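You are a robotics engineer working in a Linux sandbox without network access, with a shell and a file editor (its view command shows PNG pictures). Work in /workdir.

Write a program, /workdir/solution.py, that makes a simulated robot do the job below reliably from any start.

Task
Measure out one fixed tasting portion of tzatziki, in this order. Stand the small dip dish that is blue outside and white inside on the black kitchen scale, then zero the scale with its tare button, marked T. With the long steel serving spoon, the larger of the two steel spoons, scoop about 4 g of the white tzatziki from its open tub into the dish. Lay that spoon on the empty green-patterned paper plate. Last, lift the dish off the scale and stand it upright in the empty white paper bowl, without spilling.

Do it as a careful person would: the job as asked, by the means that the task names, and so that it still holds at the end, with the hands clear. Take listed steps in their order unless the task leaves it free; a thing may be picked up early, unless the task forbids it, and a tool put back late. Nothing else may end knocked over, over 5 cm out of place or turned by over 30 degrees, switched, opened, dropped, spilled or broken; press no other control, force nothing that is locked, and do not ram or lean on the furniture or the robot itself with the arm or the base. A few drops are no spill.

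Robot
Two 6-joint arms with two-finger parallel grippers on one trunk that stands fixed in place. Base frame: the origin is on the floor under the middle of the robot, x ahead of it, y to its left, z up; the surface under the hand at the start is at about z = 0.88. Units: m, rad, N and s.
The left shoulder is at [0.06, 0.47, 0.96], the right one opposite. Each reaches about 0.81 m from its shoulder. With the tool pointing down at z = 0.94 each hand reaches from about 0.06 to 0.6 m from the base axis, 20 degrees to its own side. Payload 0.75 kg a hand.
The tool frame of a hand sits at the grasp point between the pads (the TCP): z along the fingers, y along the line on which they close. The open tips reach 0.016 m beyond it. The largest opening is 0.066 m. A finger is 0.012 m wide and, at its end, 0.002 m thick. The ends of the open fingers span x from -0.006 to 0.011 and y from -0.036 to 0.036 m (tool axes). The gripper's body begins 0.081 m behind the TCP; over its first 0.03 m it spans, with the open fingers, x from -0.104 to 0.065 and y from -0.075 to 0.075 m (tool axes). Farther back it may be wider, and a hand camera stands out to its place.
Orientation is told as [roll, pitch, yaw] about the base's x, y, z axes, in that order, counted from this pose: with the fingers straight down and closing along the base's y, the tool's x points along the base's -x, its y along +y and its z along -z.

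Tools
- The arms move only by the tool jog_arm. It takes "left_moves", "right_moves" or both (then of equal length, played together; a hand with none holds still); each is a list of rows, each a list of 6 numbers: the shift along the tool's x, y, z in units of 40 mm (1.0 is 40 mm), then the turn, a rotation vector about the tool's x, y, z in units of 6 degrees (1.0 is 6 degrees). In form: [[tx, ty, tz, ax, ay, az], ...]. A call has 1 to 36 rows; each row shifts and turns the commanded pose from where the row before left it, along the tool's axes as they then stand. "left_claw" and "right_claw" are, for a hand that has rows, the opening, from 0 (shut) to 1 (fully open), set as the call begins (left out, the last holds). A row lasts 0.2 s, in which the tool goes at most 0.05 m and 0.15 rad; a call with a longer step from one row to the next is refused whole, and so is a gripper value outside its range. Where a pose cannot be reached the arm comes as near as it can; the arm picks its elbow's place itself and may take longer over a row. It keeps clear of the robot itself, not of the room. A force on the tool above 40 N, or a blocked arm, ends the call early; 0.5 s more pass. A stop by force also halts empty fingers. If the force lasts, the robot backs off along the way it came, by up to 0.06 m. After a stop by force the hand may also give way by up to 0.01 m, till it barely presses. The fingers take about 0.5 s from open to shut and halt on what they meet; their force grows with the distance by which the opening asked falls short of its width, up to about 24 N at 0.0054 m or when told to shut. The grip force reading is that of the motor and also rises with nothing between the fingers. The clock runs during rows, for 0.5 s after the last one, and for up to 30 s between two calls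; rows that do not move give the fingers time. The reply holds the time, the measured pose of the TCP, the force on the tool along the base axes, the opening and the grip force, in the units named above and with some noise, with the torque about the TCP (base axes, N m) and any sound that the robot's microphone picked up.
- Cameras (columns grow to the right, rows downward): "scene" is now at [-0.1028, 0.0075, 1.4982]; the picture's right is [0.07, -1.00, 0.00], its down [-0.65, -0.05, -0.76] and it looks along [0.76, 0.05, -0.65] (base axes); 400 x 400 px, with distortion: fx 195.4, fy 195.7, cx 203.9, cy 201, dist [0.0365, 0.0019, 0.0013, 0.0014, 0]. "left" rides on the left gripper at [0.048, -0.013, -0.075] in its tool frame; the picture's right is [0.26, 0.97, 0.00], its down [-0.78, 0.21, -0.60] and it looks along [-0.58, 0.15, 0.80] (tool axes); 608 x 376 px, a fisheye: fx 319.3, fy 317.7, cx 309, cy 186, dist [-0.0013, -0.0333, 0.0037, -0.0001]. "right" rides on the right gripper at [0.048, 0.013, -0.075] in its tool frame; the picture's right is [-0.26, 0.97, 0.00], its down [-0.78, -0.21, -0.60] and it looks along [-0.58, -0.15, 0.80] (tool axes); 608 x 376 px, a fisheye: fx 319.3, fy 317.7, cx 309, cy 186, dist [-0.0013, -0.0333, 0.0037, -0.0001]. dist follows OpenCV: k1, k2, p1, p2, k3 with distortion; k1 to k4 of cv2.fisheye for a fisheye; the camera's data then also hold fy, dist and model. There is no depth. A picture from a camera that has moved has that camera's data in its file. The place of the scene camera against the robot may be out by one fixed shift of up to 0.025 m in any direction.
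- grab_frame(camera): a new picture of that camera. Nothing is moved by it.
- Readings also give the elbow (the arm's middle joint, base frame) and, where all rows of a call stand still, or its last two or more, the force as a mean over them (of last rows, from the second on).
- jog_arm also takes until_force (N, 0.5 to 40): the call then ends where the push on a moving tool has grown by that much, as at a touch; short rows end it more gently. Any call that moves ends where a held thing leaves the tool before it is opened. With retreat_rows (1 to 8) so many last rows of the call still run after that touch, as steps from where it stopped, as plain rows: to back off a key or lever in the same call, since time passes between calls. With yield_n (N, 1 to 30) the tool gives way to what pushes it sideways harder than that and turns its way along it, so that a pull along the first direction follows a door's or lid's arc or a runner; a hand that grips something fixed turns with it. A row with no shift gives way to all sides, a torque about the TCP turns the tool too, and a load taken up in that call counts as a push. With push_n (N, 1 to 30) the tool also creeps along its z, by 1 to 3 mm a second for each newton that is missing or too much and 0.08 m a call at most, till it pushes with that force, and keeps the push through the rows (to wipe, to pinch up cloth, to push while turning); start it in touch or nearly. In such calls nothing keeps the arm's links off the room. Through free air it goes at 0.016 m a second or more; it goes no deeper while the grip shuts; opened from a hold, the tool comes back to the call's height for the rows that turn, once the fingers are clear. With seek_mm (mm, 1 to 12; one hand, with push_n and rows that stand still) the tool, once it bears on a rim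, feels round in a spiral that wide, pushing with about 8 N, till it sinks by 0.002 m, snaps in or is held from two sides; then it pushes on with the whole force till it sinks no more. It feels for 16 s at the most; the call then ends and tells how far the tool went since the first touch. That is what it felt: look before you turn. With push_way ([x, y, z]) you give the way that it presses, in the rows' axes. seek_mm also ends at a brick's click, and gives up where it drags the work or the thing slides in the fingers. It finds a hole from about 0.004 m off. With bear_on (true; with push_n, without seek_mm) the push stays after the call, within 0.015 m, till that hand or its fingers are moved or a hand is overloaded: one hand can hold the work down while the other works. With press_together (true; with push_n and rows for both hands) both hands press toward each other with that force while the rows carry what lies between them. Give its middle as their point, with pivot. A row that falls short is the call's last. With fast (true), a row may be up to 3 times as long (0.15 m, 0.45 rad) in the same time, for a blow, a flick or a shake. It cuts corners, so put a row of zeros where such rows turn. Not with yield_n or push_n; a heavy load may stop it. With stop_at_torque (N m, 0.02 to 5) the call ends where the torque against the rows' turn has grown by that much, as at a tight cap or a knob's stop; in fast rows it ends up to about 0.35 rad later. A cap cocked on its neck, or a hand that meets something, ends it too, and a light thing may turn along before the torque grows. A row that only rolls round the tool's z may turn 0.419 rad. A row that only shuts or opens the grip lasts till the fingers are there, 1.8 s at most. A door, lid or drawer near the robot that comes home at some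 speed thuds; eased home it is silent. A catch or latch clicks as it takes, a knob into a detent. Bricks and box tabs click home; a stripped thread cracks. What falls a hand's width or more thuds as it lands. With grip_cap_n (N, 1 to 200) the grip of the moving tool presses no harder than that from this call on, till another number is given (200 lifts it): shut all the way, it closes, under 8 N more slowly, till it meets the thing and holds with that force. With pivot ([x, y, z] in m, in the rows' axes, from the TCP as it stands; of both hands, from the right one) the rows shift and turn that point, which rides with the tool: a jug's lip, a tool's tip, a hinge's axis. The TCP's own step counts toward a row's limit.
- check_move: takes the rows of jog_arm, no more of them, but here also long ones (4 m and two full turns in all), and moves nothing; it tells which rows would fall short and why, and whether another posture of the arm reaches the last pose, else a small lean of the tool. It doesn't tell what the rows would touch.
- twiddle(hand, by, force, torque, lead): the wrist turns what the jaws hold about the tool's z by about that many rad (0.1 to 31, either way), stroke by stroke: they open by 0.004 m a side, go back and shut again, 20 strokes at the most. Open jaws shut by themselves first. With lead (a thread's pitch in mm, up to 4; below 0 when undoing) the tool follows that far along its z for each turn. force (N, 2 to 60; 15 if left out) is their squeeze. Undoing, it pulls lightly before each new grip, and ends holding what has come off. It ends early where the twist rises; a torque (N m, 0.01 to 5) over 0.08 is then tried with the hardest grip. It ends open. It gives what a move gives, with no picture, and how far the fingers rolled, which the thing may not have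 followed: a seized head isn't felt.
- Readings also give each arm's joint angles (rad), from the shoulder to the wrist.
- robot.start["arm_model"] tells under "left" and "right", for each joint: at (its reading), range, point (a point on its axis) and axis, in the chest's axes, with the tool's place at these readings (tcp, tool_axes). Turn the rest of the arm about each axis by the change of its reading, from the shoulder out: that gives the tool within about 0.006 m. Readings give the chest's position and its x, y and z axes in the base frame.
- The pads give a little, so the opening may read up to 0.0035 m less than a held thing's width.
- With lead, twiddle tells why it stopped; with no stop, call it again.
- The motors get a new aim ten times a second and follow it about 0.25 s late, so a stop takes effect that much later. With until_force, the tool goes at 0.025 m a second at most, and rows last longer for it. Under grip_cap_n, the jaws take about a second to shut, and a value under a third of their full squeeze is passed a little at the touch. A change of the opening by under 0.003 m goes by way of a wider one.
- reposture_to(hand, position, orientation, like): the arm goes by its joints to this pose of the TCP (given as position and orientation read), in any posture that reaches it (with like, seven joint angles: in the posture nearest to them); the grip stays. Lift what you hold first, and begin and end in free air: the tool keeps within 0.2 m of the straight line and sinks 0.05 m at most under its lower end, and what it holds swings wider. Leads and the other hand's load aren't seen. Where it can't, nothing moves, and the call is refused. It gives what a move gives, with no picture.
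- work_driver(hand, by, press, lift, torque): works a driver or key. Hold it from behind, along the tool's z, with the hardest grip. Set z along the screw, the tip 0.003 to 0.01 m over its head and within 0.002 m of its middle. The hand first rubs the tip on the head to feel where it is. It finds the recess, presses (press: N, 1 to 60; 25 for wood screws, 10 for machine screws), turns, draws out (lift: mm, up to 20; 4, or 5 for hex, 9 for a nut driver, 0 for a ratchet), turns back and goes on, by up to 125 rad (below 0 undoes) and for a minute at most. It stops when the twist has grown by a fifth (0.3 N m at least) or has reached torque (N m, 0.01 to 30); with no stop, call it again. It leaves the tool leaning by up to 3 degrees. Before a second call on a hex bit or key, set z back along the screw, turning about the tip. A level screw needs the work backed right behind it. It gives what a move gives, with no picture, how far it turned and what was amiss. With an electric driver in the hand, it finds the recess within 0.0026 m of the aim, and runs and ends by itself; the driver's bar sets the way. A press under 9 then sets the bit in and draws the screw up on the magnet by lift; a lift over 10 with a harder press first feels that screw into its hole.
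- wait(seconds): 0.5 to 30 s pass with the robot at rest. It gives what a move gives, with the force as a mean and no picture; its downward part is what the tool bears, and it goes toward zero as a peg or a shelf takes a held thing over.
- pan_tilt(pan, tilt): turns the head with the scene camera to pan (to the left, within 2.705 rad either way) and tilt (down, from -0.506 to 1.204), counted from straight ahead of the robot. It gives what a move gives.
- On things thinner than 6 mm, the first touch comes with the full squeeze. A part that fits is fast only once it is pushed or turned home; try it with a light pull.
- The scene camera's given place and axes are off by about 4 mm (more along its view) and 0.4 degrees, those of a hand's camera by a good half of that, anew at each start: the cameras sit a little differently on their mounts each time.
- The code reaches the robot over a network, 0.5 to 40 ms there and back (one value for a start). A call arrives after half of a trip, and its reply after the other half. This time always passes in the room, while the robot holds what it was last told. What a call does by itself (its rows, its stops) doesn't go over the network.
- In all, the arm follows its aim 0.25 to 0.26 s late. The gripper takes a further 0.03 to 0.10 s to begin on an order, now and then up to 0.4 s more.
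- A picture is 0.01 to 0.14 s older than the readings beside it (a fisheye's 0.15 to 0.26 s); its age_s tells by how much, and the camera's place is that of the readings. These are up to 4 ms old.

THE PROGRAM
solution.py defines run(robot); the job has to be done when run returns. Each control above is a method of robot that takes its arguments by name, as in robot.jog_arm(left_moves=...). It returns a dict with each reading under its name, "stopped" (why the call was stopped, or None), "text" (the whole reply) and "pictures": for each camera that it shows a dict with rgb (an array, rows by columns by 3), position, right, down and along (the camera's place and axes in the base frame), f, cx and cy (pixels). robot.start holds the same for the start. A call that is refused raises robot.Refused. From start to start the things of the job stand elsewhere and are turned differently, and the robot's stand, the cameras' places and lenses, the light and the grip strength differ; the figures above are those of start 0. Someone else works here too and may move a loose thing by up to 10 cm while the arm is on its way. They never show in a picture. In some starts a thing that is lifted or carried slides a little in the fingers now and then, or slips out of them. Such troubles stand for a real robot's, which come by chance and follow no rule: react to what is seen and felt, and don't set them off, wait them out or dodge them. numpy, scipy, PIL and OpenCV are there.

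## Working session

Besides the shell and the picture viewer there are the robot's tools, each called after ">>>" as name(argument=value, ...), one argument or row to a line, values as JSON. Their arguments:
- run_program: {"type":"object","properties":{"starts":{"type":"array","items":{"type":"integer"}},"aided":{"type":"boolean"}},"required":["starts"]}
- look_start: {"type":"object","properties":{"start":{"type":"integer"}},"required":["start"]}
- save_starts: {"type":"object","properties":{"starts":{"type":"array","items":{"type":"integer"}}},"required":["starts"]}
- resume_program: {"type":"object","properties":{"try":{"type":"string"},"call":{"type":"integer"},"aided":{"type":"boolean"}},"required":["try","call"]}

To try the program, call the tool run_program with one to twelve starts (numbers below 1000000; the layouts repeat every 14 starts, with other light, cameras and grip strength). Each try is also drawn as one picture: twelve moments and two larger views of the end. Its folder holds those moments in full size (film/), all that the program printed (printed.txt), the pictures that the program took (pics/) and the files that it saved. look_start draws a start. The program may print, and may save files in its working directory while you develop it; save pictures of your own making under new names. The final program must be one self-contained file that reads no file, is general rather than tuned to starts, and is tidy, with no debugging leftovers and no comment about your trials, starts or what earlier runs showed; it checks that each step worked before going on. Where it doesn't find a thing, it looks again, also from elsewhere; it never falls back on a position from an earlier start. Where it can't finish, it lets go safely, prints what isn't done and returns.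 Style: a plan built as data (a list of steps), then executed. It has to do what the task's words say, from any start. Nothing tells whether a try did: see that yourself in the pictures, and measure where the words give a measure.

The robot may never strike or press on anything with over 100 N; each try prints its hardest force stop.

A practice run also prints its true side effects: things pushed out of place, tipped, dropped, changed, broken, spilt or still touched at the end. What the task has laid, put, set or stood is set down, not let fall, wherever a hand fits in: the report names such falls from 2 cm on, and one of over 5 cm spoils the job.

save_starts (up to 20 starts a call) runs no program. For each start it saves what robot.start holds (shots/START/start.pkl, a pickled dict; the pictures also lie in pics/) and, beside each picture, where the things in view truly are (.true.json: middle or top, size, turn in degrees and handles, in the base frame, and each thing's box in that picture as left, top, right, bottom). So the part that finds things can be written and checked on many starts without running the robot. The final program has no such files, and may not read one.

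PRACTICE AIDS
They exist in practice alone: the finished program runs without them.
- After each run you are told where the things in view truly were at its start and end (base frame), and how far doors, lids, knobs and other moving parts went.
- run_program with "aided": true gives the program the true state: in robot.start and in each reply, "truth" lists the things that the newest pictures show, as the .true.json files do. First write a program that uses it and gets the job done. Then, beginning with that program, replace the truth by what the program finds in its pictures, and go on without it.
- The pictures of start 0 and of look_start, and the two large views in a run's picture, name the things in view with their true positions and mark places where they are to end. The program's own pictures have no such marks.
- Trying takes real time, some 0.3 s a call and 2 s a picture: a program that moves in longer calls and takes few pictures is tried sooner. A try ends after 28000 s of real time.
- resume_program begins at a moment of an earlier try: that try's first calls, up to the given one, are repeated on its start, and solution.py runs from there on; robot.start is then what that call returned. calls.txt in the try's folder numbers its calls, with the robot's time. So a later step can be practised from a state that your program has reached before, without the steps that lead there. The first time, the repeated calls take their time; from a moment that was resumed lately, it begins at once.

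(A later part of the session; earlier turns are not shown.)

```bash
cd /workdir/dev; for n in 1 3 6 9 10 12; do grep -E "^X|Trouble:|Error" ../runs/057_start$n/printed.txt; done
```

```text
X 1 at R 25.8 0N L 1.9 [0.404, 0.051, 1.016] -20.0 14
X 1 0 R 0.0 28N L 1.9 [0.404, 0.051, 1.017] -20.0 14
X 1 left open R 0.0 29N L 16.7 [0.404, 0.052, 1.017] -20.0 14
X 1 left shut R 0.0 29N L 1.9 [0.404, 0.052, 1.017] -20.0 14
X 1 right open R 25.8 0N L 1.9 [0.404, 0.052, 1.016] -20.0 14
X 1 back R 25.8 0N L 1.9 [0.404, 0.052, 1.016] -20.0 14
X 3 at R 26.0 0N L 1.5 [0.407, 0.101, 1.016] -19.0 14
X 3 0.06 R 4.0 0N L 1.5 [0.407, 0.101, 1.016] -19.0 14
X 3 0.04 R 4.0 0N L 1.5 [0.407, 0.101, 1.016] -19.0 14
X 3 0.03 R 2.0 0N L 1.8 [0.406, 0.101, 1.016] -19.0 14
X 3 0.02 R 2.0 0N L 1.5 [0.406, 0.1, 1.016] -19.0 14
X 3 left open R 2.2 1N L 16.7 [0.406, 0.1, 1.015] -19.0 17
X 3 left shut R 2.0 0N L 1.8 [0.406, 0.099, 1.016] -19.0 14
X 3 right open R 26.0 0N L 1.8 [0.406, 0.1, 1.016] -19.0 14
X 3 back R 26.0 0N L 1.8 [0.406, 0.1, 1.016] -19.0 14
X 6 at R 26.1 0N L 2.0 [0.46, 0.036, 1.012] -20.0 16
X 6 0.06 R 4.3 0N L 2.0 [0.46, 0.036, 1.013] -20.0 15
X 6 0.04 R 4.3 0N L 2.0 [0.46, 0.036, 1.013] -20.0 15
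X 6 0.03 R 1.6 1N L 2.0 [0.461, 0.036, 1.016] -20.0 14
X 6 0.02 R 1.6 1N L 2.0 [0.461, 0.036, 1.016] -20.0 14
X 6 0.01 R 0.0 18N L 2.0 [0.461, 0.036, 1.017] -20.0 14
X 6 0 R 0.0 18N L 2.0 [0.461, 0.036, 1.017] -20.0 14
X 6 left open R 0.0 18N L 16.0 [0.461, 0.036, 1.019] -20.0 15
X 6 left shut R 0.0 18N L 2.0 [0.461, 0.036, 1.018] -20.0 13
X 6 right open R 26.1 0N L 2.0 [0.46, 0.037, 1.012] -20.0 16
X 6 back R 26.1 0N L 2.0 [0.46, 0.037, 1.012] -20.0 16
X 9 at R 26.0 0N L 1.9 [0.491, 0.111, 1.019] -15.0 14
X 9 0.06 R 4.0 0N L 1.9 [0.491, 0.111, 1.019] -15.0 14
X 9 0.04 R 4.0 0N L 1.9 [0.491, 0.11, 1.019] -15.0 14
X 9 0.03 R 1.9 0N L 1.9 [0.491, 0.11, 1.019] -15.0 14
X 9 0.02 R 1.9 0N L 1.9 [0.491, 0.11, 1.019] -15.0 14
X 9 0.01 R 0.0 29N L 1.9 [0.491, 0.11, 1.02] -15.0 13
X 9 0 R 0.0 28N L 1.9 [0.491, 0.11, 1.02] -15.0 13
X 9 left open R 0.0 29N L 16.7 [0.491, 0.11, 1.02] -15.0 13
X 9 left shut R 0.0 29N L 1.9 [0.491, 0.11, 1.019] -15.0 13
X 9 right open R 26.0 0N L 1.9 [0.491, 0.11, 1.018] -15.0 14
X 9 back R 26.0 0N L 1.9 [0.49, 0.109, 1.018] -16.0 14
X 10 at R 26.1 0N L 1.7 [0.534, 0.033, 1.012] -20.0 15
X 10 0.06 R 4.1 0N L 1.7 [0.534, 0.033, 1.012] -20.0 15
X 10 0.04 R 4.1 0N L 1.7 [0.534, 0.033, 1.012] -21.0 15
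X 10 0.03 R 2.0 0N L 2.0 [0.534, 0.033, 1.011] -21.0 15
X 10 0.02 R 2.0 0N L 1.7 [0.534, 0.032, 1.011] -21.0 15
X 10 0.01 R 0.0 28N L 1.7 [0.534, 0.032, 1.01] -21.0 15
X 10 0 R 0.0 28N L 2.0 [0.534, 0.032, 1.011] -21.0 15
X 10 left open R 0.0 27N L 16.8 [0.533, 0.032, 1.01] -21.0 15
X 10 left shut R 0.0 27N L 2.0 [0.533, 0.032, 1.011] -21.0 15
X 10 right open R 26.1 0N L 1.7 [0.533, 0.032, 1.009] -21.0 15
X 10 back R 26.1 0N L 1.7 [0.533, 0.032, 1.009] -21.0 15
X 12 at R 26.0 0N L 1.8 [0.425, 0.155, 1.013] -9.0 15
X 12 0.06 R 4.0 0N L 1.8 [0.425, 0.155, 1.013] -9.0 15
X 12 0.04 R 4.0 0N L 1.8 [0.425, 0.155, 1.013] -9.0 15
X 12 0.03 R 2.6 0N L 1.8 [0.425, 0.155, 1.013] -9.0 15
X 12 0.02 R 2.6 0N L 1.8 [0.425, 0.155, 1.013] -10.0 15
X 12 0.01 R 0.0 27N L 1.9 [0.424, 0.155, 1.011] -10.0 16
X 12 0 R 0.0 27N L 1.9 [0.424, 0.155, 1.011] -10.0 16
X 12 left open R 0.0 27N L 16.9 [0.424, 0.154, 1.01] -10.0 15
X 12 left shut R 0.0 27N L 1.9 [0.424, 0.154, 1.01] -10.0 16
X 12 right open R 26.0 0N L 1.8 [0.425, 0.154, 1.012] -10.0 15
X 12 back R 26.0 0N L 1.8 [0.425, 0.154, 1.012] -10.0 15
```

```bash
cd /workdir/dev; wc -l src/*.py; cat src/g_job.py
```

```text
  108 src/a_base.py
  136 src/b_shapes.py
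  190 src/c_picture.py
  242 src/d_world.py
   52 src/e_display.py
  144 src/f_body.py
  640 src/g_job.py
 1512 total


# ---------------------------------------------------------------- the job

DOWN = np.diag([-1.0, 1, -1])
FLAT = np.array([[0.0, 0, 1], [1, 0, 0], [0, 1, 0]])    # fingers ahead, one above the other
PAD = pose(position=(0.003, 0, 0))                      # the middle of the pads, in the tool
FINGERTIP = pose(position=(0.003, 0, 0.016))
REST = {"left": pose(DOWN, (0.27, 0.42, 1.12)), "right": pose(DOWN, (0.27, -0.42, 1.12))}
LOOKOUTS = {"left": [(0.36, 0.3), (0.4, 0.08)], "right": [(0.36, -0.3), (0.4, -0.08)]}
WORK_AREA = (0.5, 0), (0.3, 0.6)                        # its middle and its half sizes

SEAT = {"scale": (0.018, 0, 0.018), "bowl": (0, 0, 0.002)}      # where the dish stands on them
HEIGHT = {"plate": 0.022, "bowl": 0.042, "tub": 0.067, "scale": 0.021, "spoon": 0.021}
RADIUS = {"plate": 0.129, "bowl": 0.09, "tub": 0.055, "scale": 0.135, "spoon": 0.134, "dish": 0.042}
HELD_WIDTH = {"dish": (0.0007, 0.016), "spoon": (0.0007, 0.016)}
TARE_BUTTON = (-0.086, -0.055, 0.021)
DISH_PINCH = pose(about("y", -22) @ about("z", 90) @ DOWN, (-0.0385, 0, 0.025))   # the pads on the dish's rim
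DISH_SAG = 5
HANDLE_END = np.array([-0.119, 0, 0.002])               # where the pads take the spoon
SPOON_NECK = pose(DOWN, (0.005, 0, 0.022))              # the pads at its point of balance
NECK_FROM_SIDE = pose(about("y", -8.5) @ about("z", 90) @ FLAT, (0.01, 0, 0.0175))
SPOON_BELLY = pose(position=(0.1, 0, 0.001))
SPOON_TIP = pose(position=(0.133, 0, 0.018))
SPOON_SAG = 4.5
BEST_HOLD, SURE_HOLD = -0.002, (-0.006, 0.0035)         # how far aside the handle lies between the pads
LEVEL = 14              # the spoon's pitch, in degrees, at which it keeps its load
CARRYING_HEIGHT = 0.115


def heading(yaw, pitch, position):
    return pose(about("z", yaw) @ about("y", pitch), position)


def ahead(yaw, distance, rise=0.0):
    return about("z", yaw) @ [distance, 0, rise]


def pinched_spoon(aside):
    """The spoon's pose in the tool when its handle has slid this far aside; it turns as it slides."""
    turned = FLAT.T @ about("z", -450 * aside) @ about("y", SPOON_SAG) @ about("x", 4)
    return PAD @ pose(turned, (aside, 0, 0)) @ pose(position=-HANDLE_END)


class Job:
    def __init__(self, robot):
        self.body = Body(robot)
        self.world = self.body.world
        self.lifted_from = {}
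        self.spoon_laden = False
        self.tipped = None          # how steeply the spoon's load has been tipped; None: nothing more runs off
        self.handle_aside = 0.0

    # ---- finding things

    def free_hands(self):
        return [hand for hand in HANDS if not any(self.world.parent.get(name) == hand for name in THINGS)]

    def floor_of(self, name):
        """The height of what a thing stands on."""
        if name == "dish" and name in self.world.local:
            for support, half_sizes in (("scale", (0.11, 0.084)), ("bowl", (0.06, 0.06))):
                if support in self.world.local and all(np.abs(self.world.relative(name, support)[0][:2, 3]) < half_sizes):
                    return TABLE + SEAT[support][2]
        return TABLE

    def spot(self, view, name, area=None):
        """Looks for a thing at its last place, then around it or in the given area; tells whether it shows."""
        picture, seen = self.body.look(view)
        return name in seen or self.search(picture, view, name, area or (self.world.position(name), (0.13, 0.13)))

    def search(self, picture, view, name, area):
        floor = self.floor_of(name)
        found = self.world.search(picture, view, name, *area, floor)
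        if found and self.floor_of(name) != floor:
            found = self.world.search(picture, view, name, self.world.position(name), (0.04, 0.04), self.floor_of(name))
        return found

    def locate(self, name):
        """Makes sure where a thing is: if need be with the hands out of the way, then through their cameras."""
        if name in self.world.local and self.spot("scene", name):
            return
        self.rest()
        if self.spot("scene", name, WORK_AREA):
            return
        for hand in self.free_hands():
            self.body.open_wide(hand)
            for place in LOOKOUTS[hand]:
                self.body.move(hand, self.body.within_reach(hand, pose(about("y", -15) @ DOWN, (*place, 1.1))))
                if self.spot(hand, name, (np.add(place, (0.05, 0)), (0.22, 0.22))):
                    return self.rest()
            self.rest()
        raise Trouble(f"the {name} isn't to be seen")

    def survey(self):
        self.rest()
        picture, seen = self.body.look("scene")
        for name in [name for name in THINGS if name not in seen and not self.search(picture, "scene", name, WORK_AREA)]:
            self.locate(name)
        for view in HANDS:
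            self.body.look(view)

    def rise(self, hand, height):
        here = self.world.pose(hand)
        if here[2, 3] < height:
            self.body.move(hand, self.body.within_reach(hand, shifted(here, UP * (height - here[2, 3]))))

    def rest(self):
        for hand in self.free_hands():
            if gap(self.world.pose(hand), REST[hand]) > 0.04:
                self.rise(hand, 1.06)
                self.body.swing(hand, REST[hand])

    def close_in(self, hand, name, stations, grip):
        """Goes through stations (functions that give poses from the thing's place), looking at the thing from each."""
        for _ in range(4):
            for station in stations:
                goal = station()
                self.body.move(hand, self.body.within_reach(hand, goal, grip), grip=grip, within=0.006)
                if not self.spot(hand, name) and not self.spot("scene", name):
                    raise Trouble(f"the {name} isn't where it was")
                if gap(goal, station()) > 0.022:
                    self.rise(hand, TABLE + 0.12)
                    break
            else:
                return
        raise Trouble(f"the {name} doesn't stay in place")

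    def grips(self, hand, name):
        return HELD_WIDTH[name][0] < self.world.opening[hand] < HELD_WIDTH[name][1]

    def check_grip(self, hand, name):
        if not self.grips(hand, name):
            raise Trouble(f"the {name} isn't in the fingers")

    # ---- the dish

    def seat(self, support):
        return self.world.position(support, SEAT[support])

    def dish_heading(self, position):
        return self.body.easiest("right", lambda yaw: [heading(yaw, 0, position + rise * UP) @ DISH_PINCH
                                                       for rise in (0, 0.07)], 0, 60)

    def take_dish(self):
        body, world = self.body, self.world
        yaw = self.dish_heading(world.position("dish"))

        def pinch(back, rise=0.0):
            return heading(yaw, 0, world.position("dish") + rise * UP) @ DISH_PINCH @ pose(position=(0, 0, -back))

        body.open_wide("right")
        self.close_in("right", "dish", [lambda: pinch(0.03, 0.08), lambda: pinch(0.036)], PAD)
        body.set_claw("right", 0.4)
        body.move("right", pinch(0.03), grip=PAD, within=0.003)
        body.move("right", pinch(0), grip=PAD, speed=0.04, within=0.0025)
        standing = self.lifted_from["dish"] = heading(yaw, 0, world.position("dish"))
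        body.set_claw("right", 0)
        self.check_grip("right", "dish")
        rim = standing @ pose(position=DISH_PINCH[:3, 3])
        world.hold("dish", "right", inverse(world.pose("right")) @ rim @ pose(about("y", DISH_SAG)) @ inverse(rim) @ standing)
        world.allow_slide("dish", spread(4, 0.003))
        body.move("right", shifted(world.pose("right"), 0.022 * UP), speed=0.04, within=0.006)
        self.check_grip("right", "dish")
        body.look("right")

    def move_held_dish(self, goal, speed, within):
        self.body.move("right", goal, grip=self.world.local["dish"], speed=speed, within=within)
        self.check_grip("right", "dish")

    def carry_dish(self, place):
        """Carries the dish to above a place, just high enough to pass over all that is in the way."""
        here = self.world.pose("dish")
        way = np.linspace(here[:2, 3], place[:2, 3], 30)
        height = TABLE + 0.033 + max([HEIGHT[name] for name in HEIGHT if np.linalg.norm(
            way - self.world.position(name)[:2], axis=1).min() < RADIUS[name] + RADIUS["dish"]], default=0)
        self.move_held_dish(heading(bearing(here[:3, 0]), 0, [*here[:2, 3], height]), 0.05, 0.005)
        self.move_held_dish(pose(place[:3, :3], [*place[:2, 3], height]), 0.07, 0.006)
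        self.world.allow_slide("dish", spread(2, 0.002))

    def set_dish_down(self, place):
        body, world = self.body, self.world
        self.move_held_dish(shifted(place, 0.008 * UP), 0.04, 0.003)
        self.move_held_dish(shifted(place, -0.004 * UP), 0.02, 0.02)
        body.set_claw("right", 0.38)
        world.stand("dish", world.pose("dish"), place[2, 3], 0.006)
        lifted = shifted(world.pose("right"), 0.014 * UP)
        body.move("right", lifted, speed=0.03, within=0.004)
        body.move("right", shifted(lifted @ pose(position=(0, 0, -0.012)), 0.02 * UP), speed=0.04)
        self.rise("right", TABLE + 0.13)
        body.open_wide("right")

    def dish_is_on(self, support):
        return np.linalg.norm(self.world.position("dish") - self.seat(support)) < 0.025

    def move_dish(self, support):
        self.locate(support)
        self.locate("dish")
        if self.dish_is_on(support):
            return
        self.take_dish()
        for _ in range(4):
            place = heading(self.dish_heading(self.seat(support)), 0, self.seat(support))
            self.carry_dish(place)
            if not (support in self.body.look("right")[1]) | self.spot("scene", support):
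                self.carry_dish(self.lifted_from["dish"])
                self.locate(support)
            elif np.linalg.norm(self.seat(support) - place[:3, 3]) < 0.012:
                break
        else:
            raise Trouble(f"the {support} doesn't stay in view")
        self.set_dish_down(pose(place[:3, :3], self.seat(support)))
        if not self.spot("right", "dish"):
            self.locate("dish")
        if not self.dish_is_on(support):
            raise Trouble(f"the dish isn't standing in the middle of the {support}")

    # ---- the scale

    def watch_display(self, aside=0.0):
        """Brings the right camera to where it sees the display, the dish and the tub between the open fingers."""
        offset = about("z", bearing(self.world.pose("scale")[:3, 0]) + aside) @ [-0.11, -0.13, 0.19]
        along = unit(-offset)
        right = unit(np.cross(UP, along))
        camera = pose(np.array([right, np.cross(along, right), along]).T @ about("x", -8),
                      self.world.position("scale", (-0.05, 0, 0.018)) + offset)
        self.body.open_wide("right")
        if gap(self.world.pose("right camera"), camera) > 0.025:
            self.body.move("right", camera, grip=self.world.local["right camera"])

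    def glance(self):
        """The grams on the display, or None."""
        picture, seen = self.body.look("right", ["scale"])
        return read_display(picture, seen["scale"].frame) if seen else None

    def weigh(self):
        for aside in (0, 12, -12, 24):
            self.watch_display(aside)
            grams = self.glance()
            if grams is not None:
                return grams
            self.spot("right", "scale")
        raise Trouble("the display can't be read")

    def tare(self):
        body, world = self.body, self.world

        def finger(yaw, rise):
            return pose(about("z", yaw) @ about("y", -10) @ DOWN, world.position("scale", TARE_BUTTON) + rise * UP)

        self.locate("scale")
        for depth in (0.005, 0.008, 0.011):
            yaw = body.easiest("right", lambda yaw: [finger(yaw, 0.06)], 20, 40)
            body.open_wide("right")
            self.close_in("right", "scale", [lambda: finger(yaw, 0.1), lambda: finger(yaw, 0.05)], FINGERTIP)
            body.set_claw("right", 0)
            body.move("right", finger(yaw, 0.009), grip=FINGERTIP, speed=0.05, within=0.0025)
            body.move("right", finger(yaw, -depth), grip=FINGERTIP, speed=0.02)
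            body.move("right", finger(yaw, 0.07), grip=FINGERTIP, speed=0.06)
            if self.weigh() == 0:
                return
        raise Trouble("the scale doesn't show zero")

    # ---- taking the spoon and laying it down

    def table_edge(self):
        """The x of the table's front edge: the farthest long line at which the picture darkens toward the robot."""
        picture = self.body.look("scene")[0]
        x, y = np.meshgrid(np.arange(0.1, 0.5, 0.001), np.linspace(-0.35, 0.5, 200))
        pixels = picture.pixels(carry(inverse(self.world.pose("scene camera")), np.dstack([x, y, 0 * x + TABLE])))
        levels = np.ma.array(np.log(picture.sample(picture.rgb, pixels).mean(2) + 10),
                             mask=picture.free[picture.cells(pixels)] == 0)
        steps = np.ma.median(levels[:, 4:] - levels[:, :-4], axis=0).filled(0)
        peaks = np.flatnonzero((steps[1:-1] > 0.05) & (steps[1:-1] >= steps[:-2]) & (steps[1:-1] > steps[2:]))
        if not len(peaks):
            raise Trouble("the table's edge isn't to be seen")
        return x[0, peaks[-1] + 3]

    def spoon_overhangs(self, edge):
        return self.world.position("spoon", HANDLE_END)[0] < edge - 0.012 and self.world.pose("spoon")[0, 0] > 0.85

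    def draw_spoon_to(self, edge):
        """Shifts the spoon along the table till its handle stands out over the edge, where there is room."""
        body, world = self.body, self.world

        def crowding(place):
            line = carry(place, np.linspace(HANDLE_END, SPOON_TIP[:3, 3], 20))[:, :2]
            gaps = [np.linalg.norm(line - world.position(name)[:2], axis=1).min() - RADIUS[name] for name in RADIUS
                    if name != "spoon"]
            return 10 * max(0, 0.045 - min(gaps)) + np.linalg.norm(place[:3, 3] - world.position("spoon"))

        def neck(rise):
            return shifted(world.pose("spoon") @ SPOON_NECK, rise * UP)

        body.open_wide("left")
        self.close_in("left", "spoon", [lambda: neck(0.13), lambda: neck(0.06)], PAD)
        place = min((pose(position=(edge - 0.028 - HANDLE_END[0], y, TABLE)) for y in np.arange(0, 0.3, 0.01)), key=crowding)
        body.set_claw("left", 0.45)
        body.move("left", neck(0.02), grip=PAD, speed=0.06, within=0.003)
        body.move("left", neck(0), grip=PAD, speed=0.03, within=0.003)
        body.set_claw("left", 0)
        self.check_grip("left", "spoon")
        body.move("left", neck(0.008), shifted(place @ SPOON_NECK, 0.008 * UP), grip=PAD, speed=0.04, within=0.004)
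        body.move("left", place @ SPOON_NECK, grip=PAD, speed=0.02, within=0.004)
        body.set_claw("left", 0.45)
< truncated lines 315-348 >
...p=PAD, speed=0.04, within=0.002)
        body.set_claw("left", 0)
        self.check_grip("left", "spoon")
        self.lifted_from["spoon"] = world.pose("spoon")
        handle = carry(inverse(world.pose("left")), world.position("spoon", HANDLE_END))
        body.move("left", pinch(8, 0, 0.05), grip=PAD, speed=0.04)
        self.note_new_hold(pose(FLAT.T @ about("y", SPOON_SAG), handle * [1, 0, 1]) @ pose(position=-HANDLE_END))

    def note_new_hold(self, spoon):
        self.world.hold("spoon", "left", spoon)
        self.world.allow_slide("spoon", spread([1.5, 2, 2.5], [0.002, 0.001, 0.002]))
        self.check_grip("left", "spoon")
        self.handle_aside = self.find_handle(BEST_HOLD)
        self.look_at_spoon()

    def set_spoon_down(self, place, dip):
        """Rests the spoon's bowl, then its handle, so that it has the given pose; the fingers end at this dip."""
        body, world = self.body, self.world
        yaw, end = bearing(place[:3, 0]), world.local["spoon"] @ pose(position=HANDLE_END)

        def handle(dip, back, rise):
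            return heading(yaw, dip + SPOON_SAG, carry(place, HANDLE_END) + ahead(yaw, -back, rise))

        belly = heading(yaw, 22, carry(place, SPOON_BELLY[:3, 3]))
        body.move("left", shifted(belly, 0.006 * UP), grip=world.local["spoon"] @ SPOON_BELLY, speed=0.07, within=0.004)
        body.move("left", handle((22 + dip) / 2, -0.004, 0.03), handle(dip, 0, 0.005), grip=end, speed=0.04, within=0.004)
        body.set_claw("left", 0.3)
        world.place("spoon", place, spread([2, 2, 4], [0.008, 0.008, 0.002]))
        body.move("left", handle(dip, 0.038, 0.009), handle(dip, 0.048, 0.035), grip=end, speed=0.04)

    def put_spoon_back(self):
        if self.world.parent.get("spoon"):
            here, place = self.world.pose("spoon") @ SPOON_TIP, self.lifted_from["spoon"]
            above = heading(bearing(place[:3, 0]), LEVEL, carry(place, SPOON_TIP[:3, 3]))
            self.move_tip(*(pose(frame[:3, :3], [*frame[:2, 3], TABLE + CARRYING_HEIGHT]) for frame in (here, above)))
            self.set_spoon_down(place, 22)

    def lay_spoon(self):
        body, world = self.body, self.world

        def on_plate(yaw):
            return heading(yaw, 5.5, world.position("plate") + ahead(yaw, -0.035, 0.011))

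        self.locate("plate")
        if world.parent["spoon"] or not self.spoon_is_on_plate():
            self.take_spoon()
            self.secure_spoon()
            for _ in range(4):
                yaw = body.easiest("left", lambda yaw: [self.handle_pinch(on_plate(yaw), *how) for how in (
                    (33, 0, 0.005), (18, -0.01, 0.085), (33, 0.048, 0.035))], 30, 50)
                if self.hover("plate", yaw, 22, 0.1, 0.05):
                    break
            else:
                raise Trouble("the plate doesn't stay in view")
            self.set_spoon_down(on_plate(yaw), 33)
            world.stand("plate", world.pose("plate"), TABLE, 0.01)
            self.rest()
            if not self.spoon_is_on_plate():
                raise Trouble("the spoon isn't lying on the plate")

    def spoon_is_on_plate(self):
        for view in ("scene", "left"):
            if {"spoon", "plate"} <= set(self.body.look(view)[1]):
                return np.linalg.norm(self.world.position("spoon", (0.04, 0, 0)) - self.world.position("plate")) < 0.06
        return False

    # ---- working with the spoon

    def tip(self):
        return self.world.local["spoon"] @ SPOON_TIP

    def tip_over(self, name, yaw, pitch, beyond, height):
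        """The pose of the spoon's tip at this height above the table, somewhat beyond a thing's middle."""
        return heading(yaw, pitch, [*(self.world.position(name) + ahead(yaw, beyond))[:2], TABLE + height])

    def spoon_heading(self, name, pitches, liked):
        return self.body.easiest("left", lambda yaw: [self.tip_over(name, yaw, pitch, 0.015, 0.07) @ inverse(self.tip())
                                                      for pitch in np.linspace(*pitches, 5)], liked, 35)

    def steepest(self, name, yaw, most):
        """The steepest pitch, up to most, at which the arm can hold the spoon over a thing."""
        return max((pitch for pitch in range(LEVEL, most + 1) if self.body.reaches(
            "left", self.tip_over(name, yaw, pitch, 0.012, 0.07) @ inverse(self.tip()))), default=LEVEL)

    def move_tip(self, *goals, speed=0.11, within=0.03):
        self.body.move("left", *goals, grip=self.tip(), speed=speed, within=within)
        self.check_grip("left", "spoon")

    def find_handle(self, expected):
        """How far aside the handle lies between the pads, by the gleam on its end."""
        picture, back = self.body.look("left", [])[0], inverse(self.world.local["left camera"])
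        asides = np.arange(-0.014, 0.022, 0.0005)
        rims = np.array([carry(pinched_spoon(aside), handle_rim()) for aside in asides])
        gleams = np.max([picture.gleams(carry(back, rims + (0, lift, 0))) for lift in np.arange(-0.002, 0.0025, 0.0002)], 0)
        merits = gleams + 0.06 * (np.abs(asides - expected) < 0.002)
        return asides[np.argmax(merits)] if merits.max() > 0.19 else expected

    def follow_slide(self):
        """Notes how far the spoon has slid in the fingers; tells whether it has."""
        before, aside = self.handle_aside, self.find_handle(self.handle_aside)
        if abs(aside - before) < 0.002:
            return False
        self.world.local["spoon"] = pinched_spoon(aside) @ inverse(pinched_spoon(before)) @ self.world.local["spoon"]
        self.world.allow_slide("spoon", World.SLIDE["spoon"] * np.sqrt(abs(aside - before) / 0.006))
        self.handle_aside = aside
        return True

    def hold_is_sure(self):
        return SURE_HOLD[0] < self.handle_aside < SURE_HOLD[1]

    def look_at_spoon(self):
        """Sees how the spoon lies in the fingers now; gives the names of all things that showed."""
        self.follow_slide()
        self.world.allow_slide("spoon", World.SLIDE["spoon"] / 4)
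        seen = {name for view in HANDS for name in self.body.look(view)[1]}
        if "spoon" not in seen:
            raise Trouble("the spoon isn't to be seen in the fingers")
        return seen

    def hover(self, name, yaw, pitch, beyond, height):
        """Carries the spoon over everything to above a thing; tells whether the thing is still there."""
        here, place = self.world.pose("spoon") @ SPOON_TIP, self.world.position(name)
        above = self.tip_over(name, yaw, pitch, beyond, CARRYING_HEIGHT)
        if np.linalg.norm(here[:2, 3] - above[:2, 3]) > 0.03:
            self.move_tip(shifted(here, UP * max(0, TABLE + CARRYING_HEIGHT - here[2, 3])), speed=0.08, within=0.012)
            self.move_tip(above)
        if name not in self.look_at_spoon() and not self.spot("scene", name) and not self.spot("right", name):
            self.locate(name)
        if np.linalg.norm(self.world.position(name) - place) > 0.015:
            return False
        self.move_tip(self.tip_over(name, yaw, pitch, beyond, height), speed=0.05, within=0.004)
        return True

    def regrip_spoon(self):
        """Has the right hand hold the spoon's neck, over the tub, while the left one takes the handle anew."""
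        body, world = self.body, self.world

        def neck(back, rise=0.0):
            return shifted(world.pose("spoon") @ NECK_FROM_SIDE @ pose(position=(0, 0, -back)), rise * UP)

        self.hover("tub", self.spoon_heading("tub", (LEVEL, 35), -20), LEVEL, 0.025, 0.11)
        body.open_wide("right")
        way = [neck(0.08, 0.04), neck(0.06)]
        body.move("right", *way, grip=PAD, within=0.005)
        self.look_at_spoon()
        body.set_claw("right", 0.4)
        body.move("right", neck(0), grip=PAD, speed=0.04, within=0.002)
        try:
            body.set_claw("right", 0)
            self.check_grip("right", "spoon")
            spoon, slant = world.pose("spoon"), bearing(FLAT @ world.local["spoon"][:3, 0])
            centred = world.pose("left") @ PAD @ pose(about("y", slant), (self.handle_aside - BEST_HOLD, 0, 0))
            body.set_claw("left", 0.25)
            body.move("left", centred, grip=PAD, speed=0.03, within=0.0015)
        finally:
            body.set_claw("left", 0)
            body.set_claw("right", 0.4)
            body.move("right", *way[::-1], grip=PAD, speed=0.06)
        self.watch_display()
        self.note_new_hold(inverse(world.pose("left")) @ spoon)

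    def secure_spoon(self):
        self.follow_slide()
        for _ in range(3):
            if not self.hold_is_sure():
                self.regrip_spoon()

    def go_over(self, name, pitches, beyond, height):
        """Takes the spoon, surely held, over the tub or the dish at the first pitch; gives a heading fit for all."""
        for _ in range(5):
            self.secure_spoon()
            yaw = self.spoon_heading(name, pitches, -20)
            if self.hover(name, yaw, pitches[0], beyond, height) and self.hold_is_sure():
                return yaw
        raise Trouble(f"the spoon doesn't get to the {name}")

    def scoop(self, depth):
        """Dips the spoon's tip to this height above the table, its neck clear of the tub's rim, and draws it out."""
        pitch = np.degrees(np.arcsin((0.076 - depth) / 0.1))
        yaw = self.go_over("tub", (pitch, LEVEL), 0.034, 0.08)
        self.move_tip(self.tip_over("tub", yaw, pitch, 0.034, 0.056), speed=0.03, within=0.004)
        if "tub" not in self.look_at_spoon():
            del self.world.local["tub"]
            raise Trouble("the tub isn't under the spoon")
        self.move_tip(self.tip_over("tub", yaw, pitch, 0.034, depth), speed=0.025, within=0.006)
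        self.body.wait(1)
        self.spoon_laden, self.tipped = True, LEVEL
        self.move_tip(self.tip_over("tub", yaw, 23, 0.03, depth + 0.046), speed=0.15)

    def drain(self, pitch):
        """Rocks the spoon over the tub, so that all runs off that it doesn't hold at this pitch."""
        yaw = bearing(self.world.pose("spoon")[:3, 0])
        low, high = (self.tip_over("tub", yaw, angle, 0.02, 0.075) for angle in (pitch - 4, pitch))
        self.move_tip(*[high, high, high, low] * 3)
        self.move_tip(self.tip_over("tub", yaw, LEVEL, 0.025, 0.085), speed=0.08)
        self.tipped = pitch

    def pour(self, grams):
        """Tips the spoon over the dish in short strokes, each steeper, till the display shows so many grams."""
        yaw = self.go_over("dish", (LEVEL, 38), 0.012, 0.072)
        steepest, shown = self.steepest("dish", yaw, 48), 0
        while shown < grams and self.hold_is_sure() and self.tipped is not None:
            low, high = (self.tip_over("dish", yaw, min(self.tipped, steepest) - back, 0.012, 0.068) for back in (7, 0))
            self.move_tip(high, high, high, low)
            shown = max(shown, self.glance() or 0)
            if shown < grams:
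                self.tipped += 1.5 if shown == 0 or shown == grams - 1 > 2 else 0.75
                if self.tipped > steepest + 3:
                    self.tipped = None
                if self.follow_slide():
                    self.look_at_spoon()
        self.move_tip(self.tip_over("dish", yaw, LEVEL, 0.02, 0.08), speed=0.06)

    def measure_out(self, wanted):
        """Gives the dish nearly all from a full spoon, and the last gram from a nearly empty one."""
        self.take_spoon()
        self.locate("tub")
        self.watch_display()
        depth, grams = 0.029, -1
        for _ in range(10):
            if self.spoon_laden:
                self.go_over("tub", (LEVEL, 35), 0.025, 0.085)
                self.body.wait(1)
            before, grams = grams, self.weigh()
            if grams >= wanted:
                return
            if self.tipped is None:
                depth = max(0.017, depth - 0.004 * (grams == before))
                self.scoop(depth)
            pitch = 24 if grams < wanted - 1 else 32
            if self.tipped < pitch:
                self.drain(pitch)
            self.pour(max(wanted - 1, grams + 1))
        raise Trouble(f"the dish holds less than {wanted} g")

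    def empty_spoon(self):
        if not self.world.parent["spoon"] or not self.spoon_laden:
            return
        yaw = self.go_over("tub", (LEVEL, 52), 0.025, 0.085)
        halfway = self.tip_over("tub", yaw, 35, 0.012, 0.08)
        self.move_tip(halfway, self.tip_over("tub", yaw, self.steepest("tub", yaw, 60), 0.003, 0.072))
        self.body.wait(5)
        self.move_tip(halfway, self.tip_over("tub", yaw, LEVEL, 0.025, 0.09))
        self.spoon_laden, self.tipped = False, None

    # ---- when something goes wrong

    def recover(self):
        """Notes what has left the fingers, stands a held dish back, and takes the free hands away."""
        body, world = self.body, self.world
        body.wait(1)
        for name in HELD_WIDTH:
            if world.parent.get(name) and not self.grips(world.parent[name], name):
                world.stand(name, world.pose(name), TABLE, 0.01)
                world.stand(name, world.pose(name), self.floor_of(name), 0.01)
        if world.parent.get("dish"):
            self.carry_dish(self.lifted_from["dish"])
            self.set_dish_down(self.lifted_from["dish"])
        for hand in self.free_hands():
            if world.position(hand)[2] < TABLE + 0.08:
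                body.set_claw(hand, max(0.4, min(1, world.opening[hand] / FULL_OPENING)))
                body.move(hand, world.pose(hand) @ pose(position=(0, 0, -0.05)), speed=0.05)
        self.rest()

    def attempt(self, title, action, *arguments, tries=4):
        """Does a step, anew if it goes wrong; tells whether it worked."""
        for _ in range(tries):
            try:
                action(self, *arguments)
                return True
            except Trouble as trouble:
                print(f"Trying to {title}: {trouble}.")
            if action is not Job.recover:
                self.attempt("free the hands", Job.recover, tries=2)
        return False


PLAN = [
    ("find the things", Job.survey),
    ("stand the dish on the scale", Job.move_dish, "scale"),
    ("zero the scale", Job.tare),
    ("scoop 4 g of tzatziki into the dish", Job.measure_out, 4),
    ("give what is left on the spoon back to the tub", Job.empty_spoon),
    ("lay the spoon on the plate", Job.lay_spoon),
    ("stand the dish in the bowl", Job.move_dish, "bowl"),
    ("take the hands away", Job.rest),
]
GIVING_UP = [
    ("give what is left on the spoon back to the tub", Job.empty_spoon),
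    ("put the spoon back", Job.put_spoon_back),
    ("take the hands away", Job.rest),
]


def run(robot):
    job = Job(robot)
    for number, step in enumerate(PLAN):
        if not job.attempt(*step):
            for last_step in GIVING_UP:
                job.attempt(*last_step, tries=2)
            print("Not done: " + "; ".join(title for title, *_ in PLAN[number:]) + ".")
            return
```

```bash
cd /workdir/dev; sed -n 312,352p src/g_job.py; cat src/f_body.py
```

```text
                    carry(spoon, HANDLE_END) + about("z", yaw) @ [-back, -BEST_HOLD, rise])

    def take_spoon(self):
        body, world = self.body, self.world

        def pinch(*how):
            return self.handle_pinch(world.pose("spoon"), *how)

        if world.parent["spoon"]:
            return
        self.locate("spoon")
        for _ in range(3):
            edge = self.table_edge()
            if not self.spoon_overhangs(edge):
                self.draw_spoon_to(edge)
            body.open_wide("left")
            self.close_in("left", "spoon", [lambda: pose(about("y", -10) @ DOWN, world.position("spoon", (-0.05, 0, 0.17))),
                                            lambda: pinch(40, 0.02, 0.14), lambda: pinch(22, 0.045, 0.065)], PAD)
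            if self.spoon_overhangs(edge):
                break
            self.rest()
        else:
            raise Trouble("the spoon's handle doesn't stand out over the table's edge")
        body.set_claw("left", 0.7)
        body.move("left", pinch(22, 0.042, 0.017), grip=PAD, speed=0.06, within=0.003)
        if "spoon" not in body.look("left")[1]:
            raise Trouble("the spoon isn't where it was")
        body.move("left", pinch(22), grip=PAD, speed=0.04, within=0.002)
        body.set_claw("left", 0)
        self.check_grip("left", "spoon")
        self.lifted_from["spoon"] = world.pose("spoon")
        handle = carry(inverse(world.pose("left")), world.position("spoon", HANDLE_END))
        body.move("left", pinch(8, 0, 0.05), grip=PAD, speed=0.04)
        self.note_new_hold(pose(FLAT.T @ about("y", SPOON_SAG), handle * [1, 0, 1]) @ pose(position=-HANDLE_END))

    def note_new_hold(self, spoon):
        self.world.hold("spoon", "left", spoon)
        self.world.allow_slide("spoon", spread([1.5, 2, 2.5], [0.002, 0.001, 0.002]))
        self.check_grip("left", "spoon")
        self.handle_aside = self.find_handle(BEST_HOLD)
        self.look_at_spoon()


# ---------------------------------------------------------------- moving and looking

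ROW_TIME = 0.2


def rows_between(start, end):
    twist = twist_between(start, end)
    count = int(max(np.linalg.norm(twist[:3]) / 0.14, np.linalg.norm(twist[3:]) / 0.047)) + 1
    rows = []
    for i in range(count):
        axes = nudged(start, twist * i / count)[:3, :3]
        rows.append((np.r_[twist[3:] @ axes / 0.04, np.degrees(twist[:3] @ axes) / 6] / count).tolist())
    return rows


class Body:
    """The robot, moved to true poses in spite of its joints' friction and reading errors."""

    FRICTION = np.radians([0.12, 0.85, 0.3, 0.2, 0.2, 0.12])

    def __init__(self, robot):
        self.robot, self.world = robot, World(robot.start)
        self.aim, self.lag, self.side = {}, {}, {}
        self.finger_looks = dict.fromkeys(HANDS, 0)
        for hand in HANDS:
            self.restart_aim(hand)

    def restart_aim(self, hand):
        self.aim[hand] = self.world.chains[hand].forward(self.world.joints[hand])[0]
        self.lag[hand], self.side[hand] = np.zeros(6), np.zeros(6)

    def order(self, hand, control, /, **arguments):
        try:
            reply = control(**arguments)
            self.world.read(reply)
            stopped = reply["stopped"]
            if "out of reach" in reply["text"]:
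                self.restart_aim(hand)
        except self.robot.Refused as refusal:
            stopped = str(refusal)
        if stopped:
            self.restart_aim(hand)
            raise Trouble(f"the {hand} arm didn't finish its move ({stopped})")

    def play(self, hand, rows, **options):
        chain = self.world.chains[hand]
        for first in range(0, len(rows), 36):
            self.order(hand, self.robot.jog_arm, **{f"{hand}_moves": rows[first:first + 36]}, **options)
        aimed = chain.solve(self.aim[hand], self.world.joints[hand])
        if aimed is None:
            self.restart_aim(hand)
        else:
            self.lag[hand] = aimed - self.world.joints[hand]

    def glide(self, hand, goals, grip, speed):
        """Takes the frame that has the pose grip in the tool through the goals, in straight lines."""
        chain, error = self.world.chains[hand], self.world.joint_error(hand)
        joints, here = self.world.joints[hand] + error, self.world.pose(hand) @ grip
        aim, side, rows = self.aim[hand], self.side[hand], []
        lever = 0.2 + np.linalg.norm(grip[:3, 3]) / 2
        for goal in goals:
            twist = twist_between(here, goal)
            count = int(max(np.linalg.norm(twist[3:]), lever * np.linalg.norm(twist[:3])) / (speed * ROW_TIME)) + 1
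            for i in range(1, count + 1):
                onward = chain.solve(nudged(here, twist * i / count) @ inverse(grip), joints)
                if onward is None or np.abs(onward - joints).max() > 0.6:
                    raise Trouble(f"the {hand} arm can't reach there")
                side, joints = np.clip(side + (onward - joints) / 0.002, -1, 1), onward
                lead = self.lag[hand] + (side - self.side[hand]) * self.FRICTION
                last, aim = aim, chain.forward(joints - error + lead)[0]
                rows += rows_between(last, aim)
            here = goal
        self.aim[hand], self.side[hand] = aim, side
        self.play(hand, rows + [[0] * 6])

    def move(self, hand, *goals, grip=np.eye(4), speed=0.15, within=0.02):
        """Glides through the goals and corrects till the last one is met."""
        self.glide(hand, goals, grip, speed)
        for _ in range(4):
            if gap(self.world.pose(hand) @ grip, goals[-1]) < within:
                return
            self.glide(hand, goals[-1:], grip, min(speed, 0.05))
        if gap(self.world.pose(hand) @ grip, goals[-1]) > within + 0.008:
            raise Trouble(f"the {hand} arm fell short")

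    def swing(self, hand, goal):
        """Takes an empty hand to a pose that points down: by its joints, if the straight way fails."""
        try:
            self.move(hand, goal)
        except Trouble:
            chain, like = self.world.chains[hand], np.zeros(7)
            like[chain.used] = chain.solve(goal, chain.home)
            self.order(hand, self.robot.reposture_to, hand=hand, position=goal[:3, 3].tolist(), orientation=[0, 0, 0],
                       like=like.tolist())
            self.restart_aim(hand)

    def set_claw(self, hand, opening):
        self.play(hand, [[0] * 6] * 4, **{f"{hand}_claw": opening})

    def open_wide(self, hand):
        if self.world.opening[hand] < FULL_OPENING - 0.002:
            self.set_claw(hand, 1)

    def wait(self, seconds):
        self.world.read(self.robot.wait(seconds=seconds))

    def strain(self, hand, tools):
        """How near the arm comes to its limits at these tool poses."""
        chain, joints, total = self.world.chains[hand], self.world.joints[hand], 0
        for tool in tools:
            joints = chain.solve(tool, joints)
            if joints is None:
                return np.inf
            points = chain.forward(joints)[1]
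            reach = np.linalg.norm(points[4] - points[1])
            room = np.minimum(joints - chain.limits[0], chain.limits[1] - joints)
            excess = np.r_[(reach - 0.53) / 0.025, (0.27 - reach) / 0.04, (0.65 - joints[4]) / 0.15, (0.35 - room) / 0.12]
            total += np.sum(np.maximum(excess, 0) ** 2)
        return total

    def reaches(self, hand, tool):
        chain = self.world.chains[hand]
        joints = chain.solve(tool, self.world.joints[hand])
        return joints is not None and np.linalg.norm(np.subtract(*chain.forward(joints)[1][[4, 1]])) < 0.585

    def within_reach(self, hand, goal, grip=np.eye(4)):
        """The goal, drawn toward the shoulder as far as the arm's length demands."""
        inward = unit((self.world.chains[hand].points[0] - goal[:3, 3]) * [1, 1, 0])
        nearer = (shifted(goal, distance * inward) for distance in np.arange(0, 0.15, 0.01))
        return next((place for place in nearer if self.reaches(hand, place @ inverse(grip))), goal)

    def easiest(self, hand, tools_at, liked, span):
        """The heading, within span degrees of the liked one, at which the arm is most at ease."""
        return min(liked + np.arange(-span, span + 1, 5.0),
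                   key=lambda yaw: self.strain(hand, tools_at(yaw)) + ((yaw - liked) / 20) ** 2)

    def look(self, view, names=THINGS):
        """Takes a picture into the world; gives it and the sightings in it."""
        picture = self.world.picture(self.robot.grab_frame(camera=view)["pictures"][view], view)
        if view in HANDS and self.finger_looks[view] < 2 and self.world.opening[view] > FULL_OPENING - 0.0005:
            self.finger_looks[view] += self.world.observe_fingers(picture, view)
        return picture, self.world.observe(picture, view, names)
```

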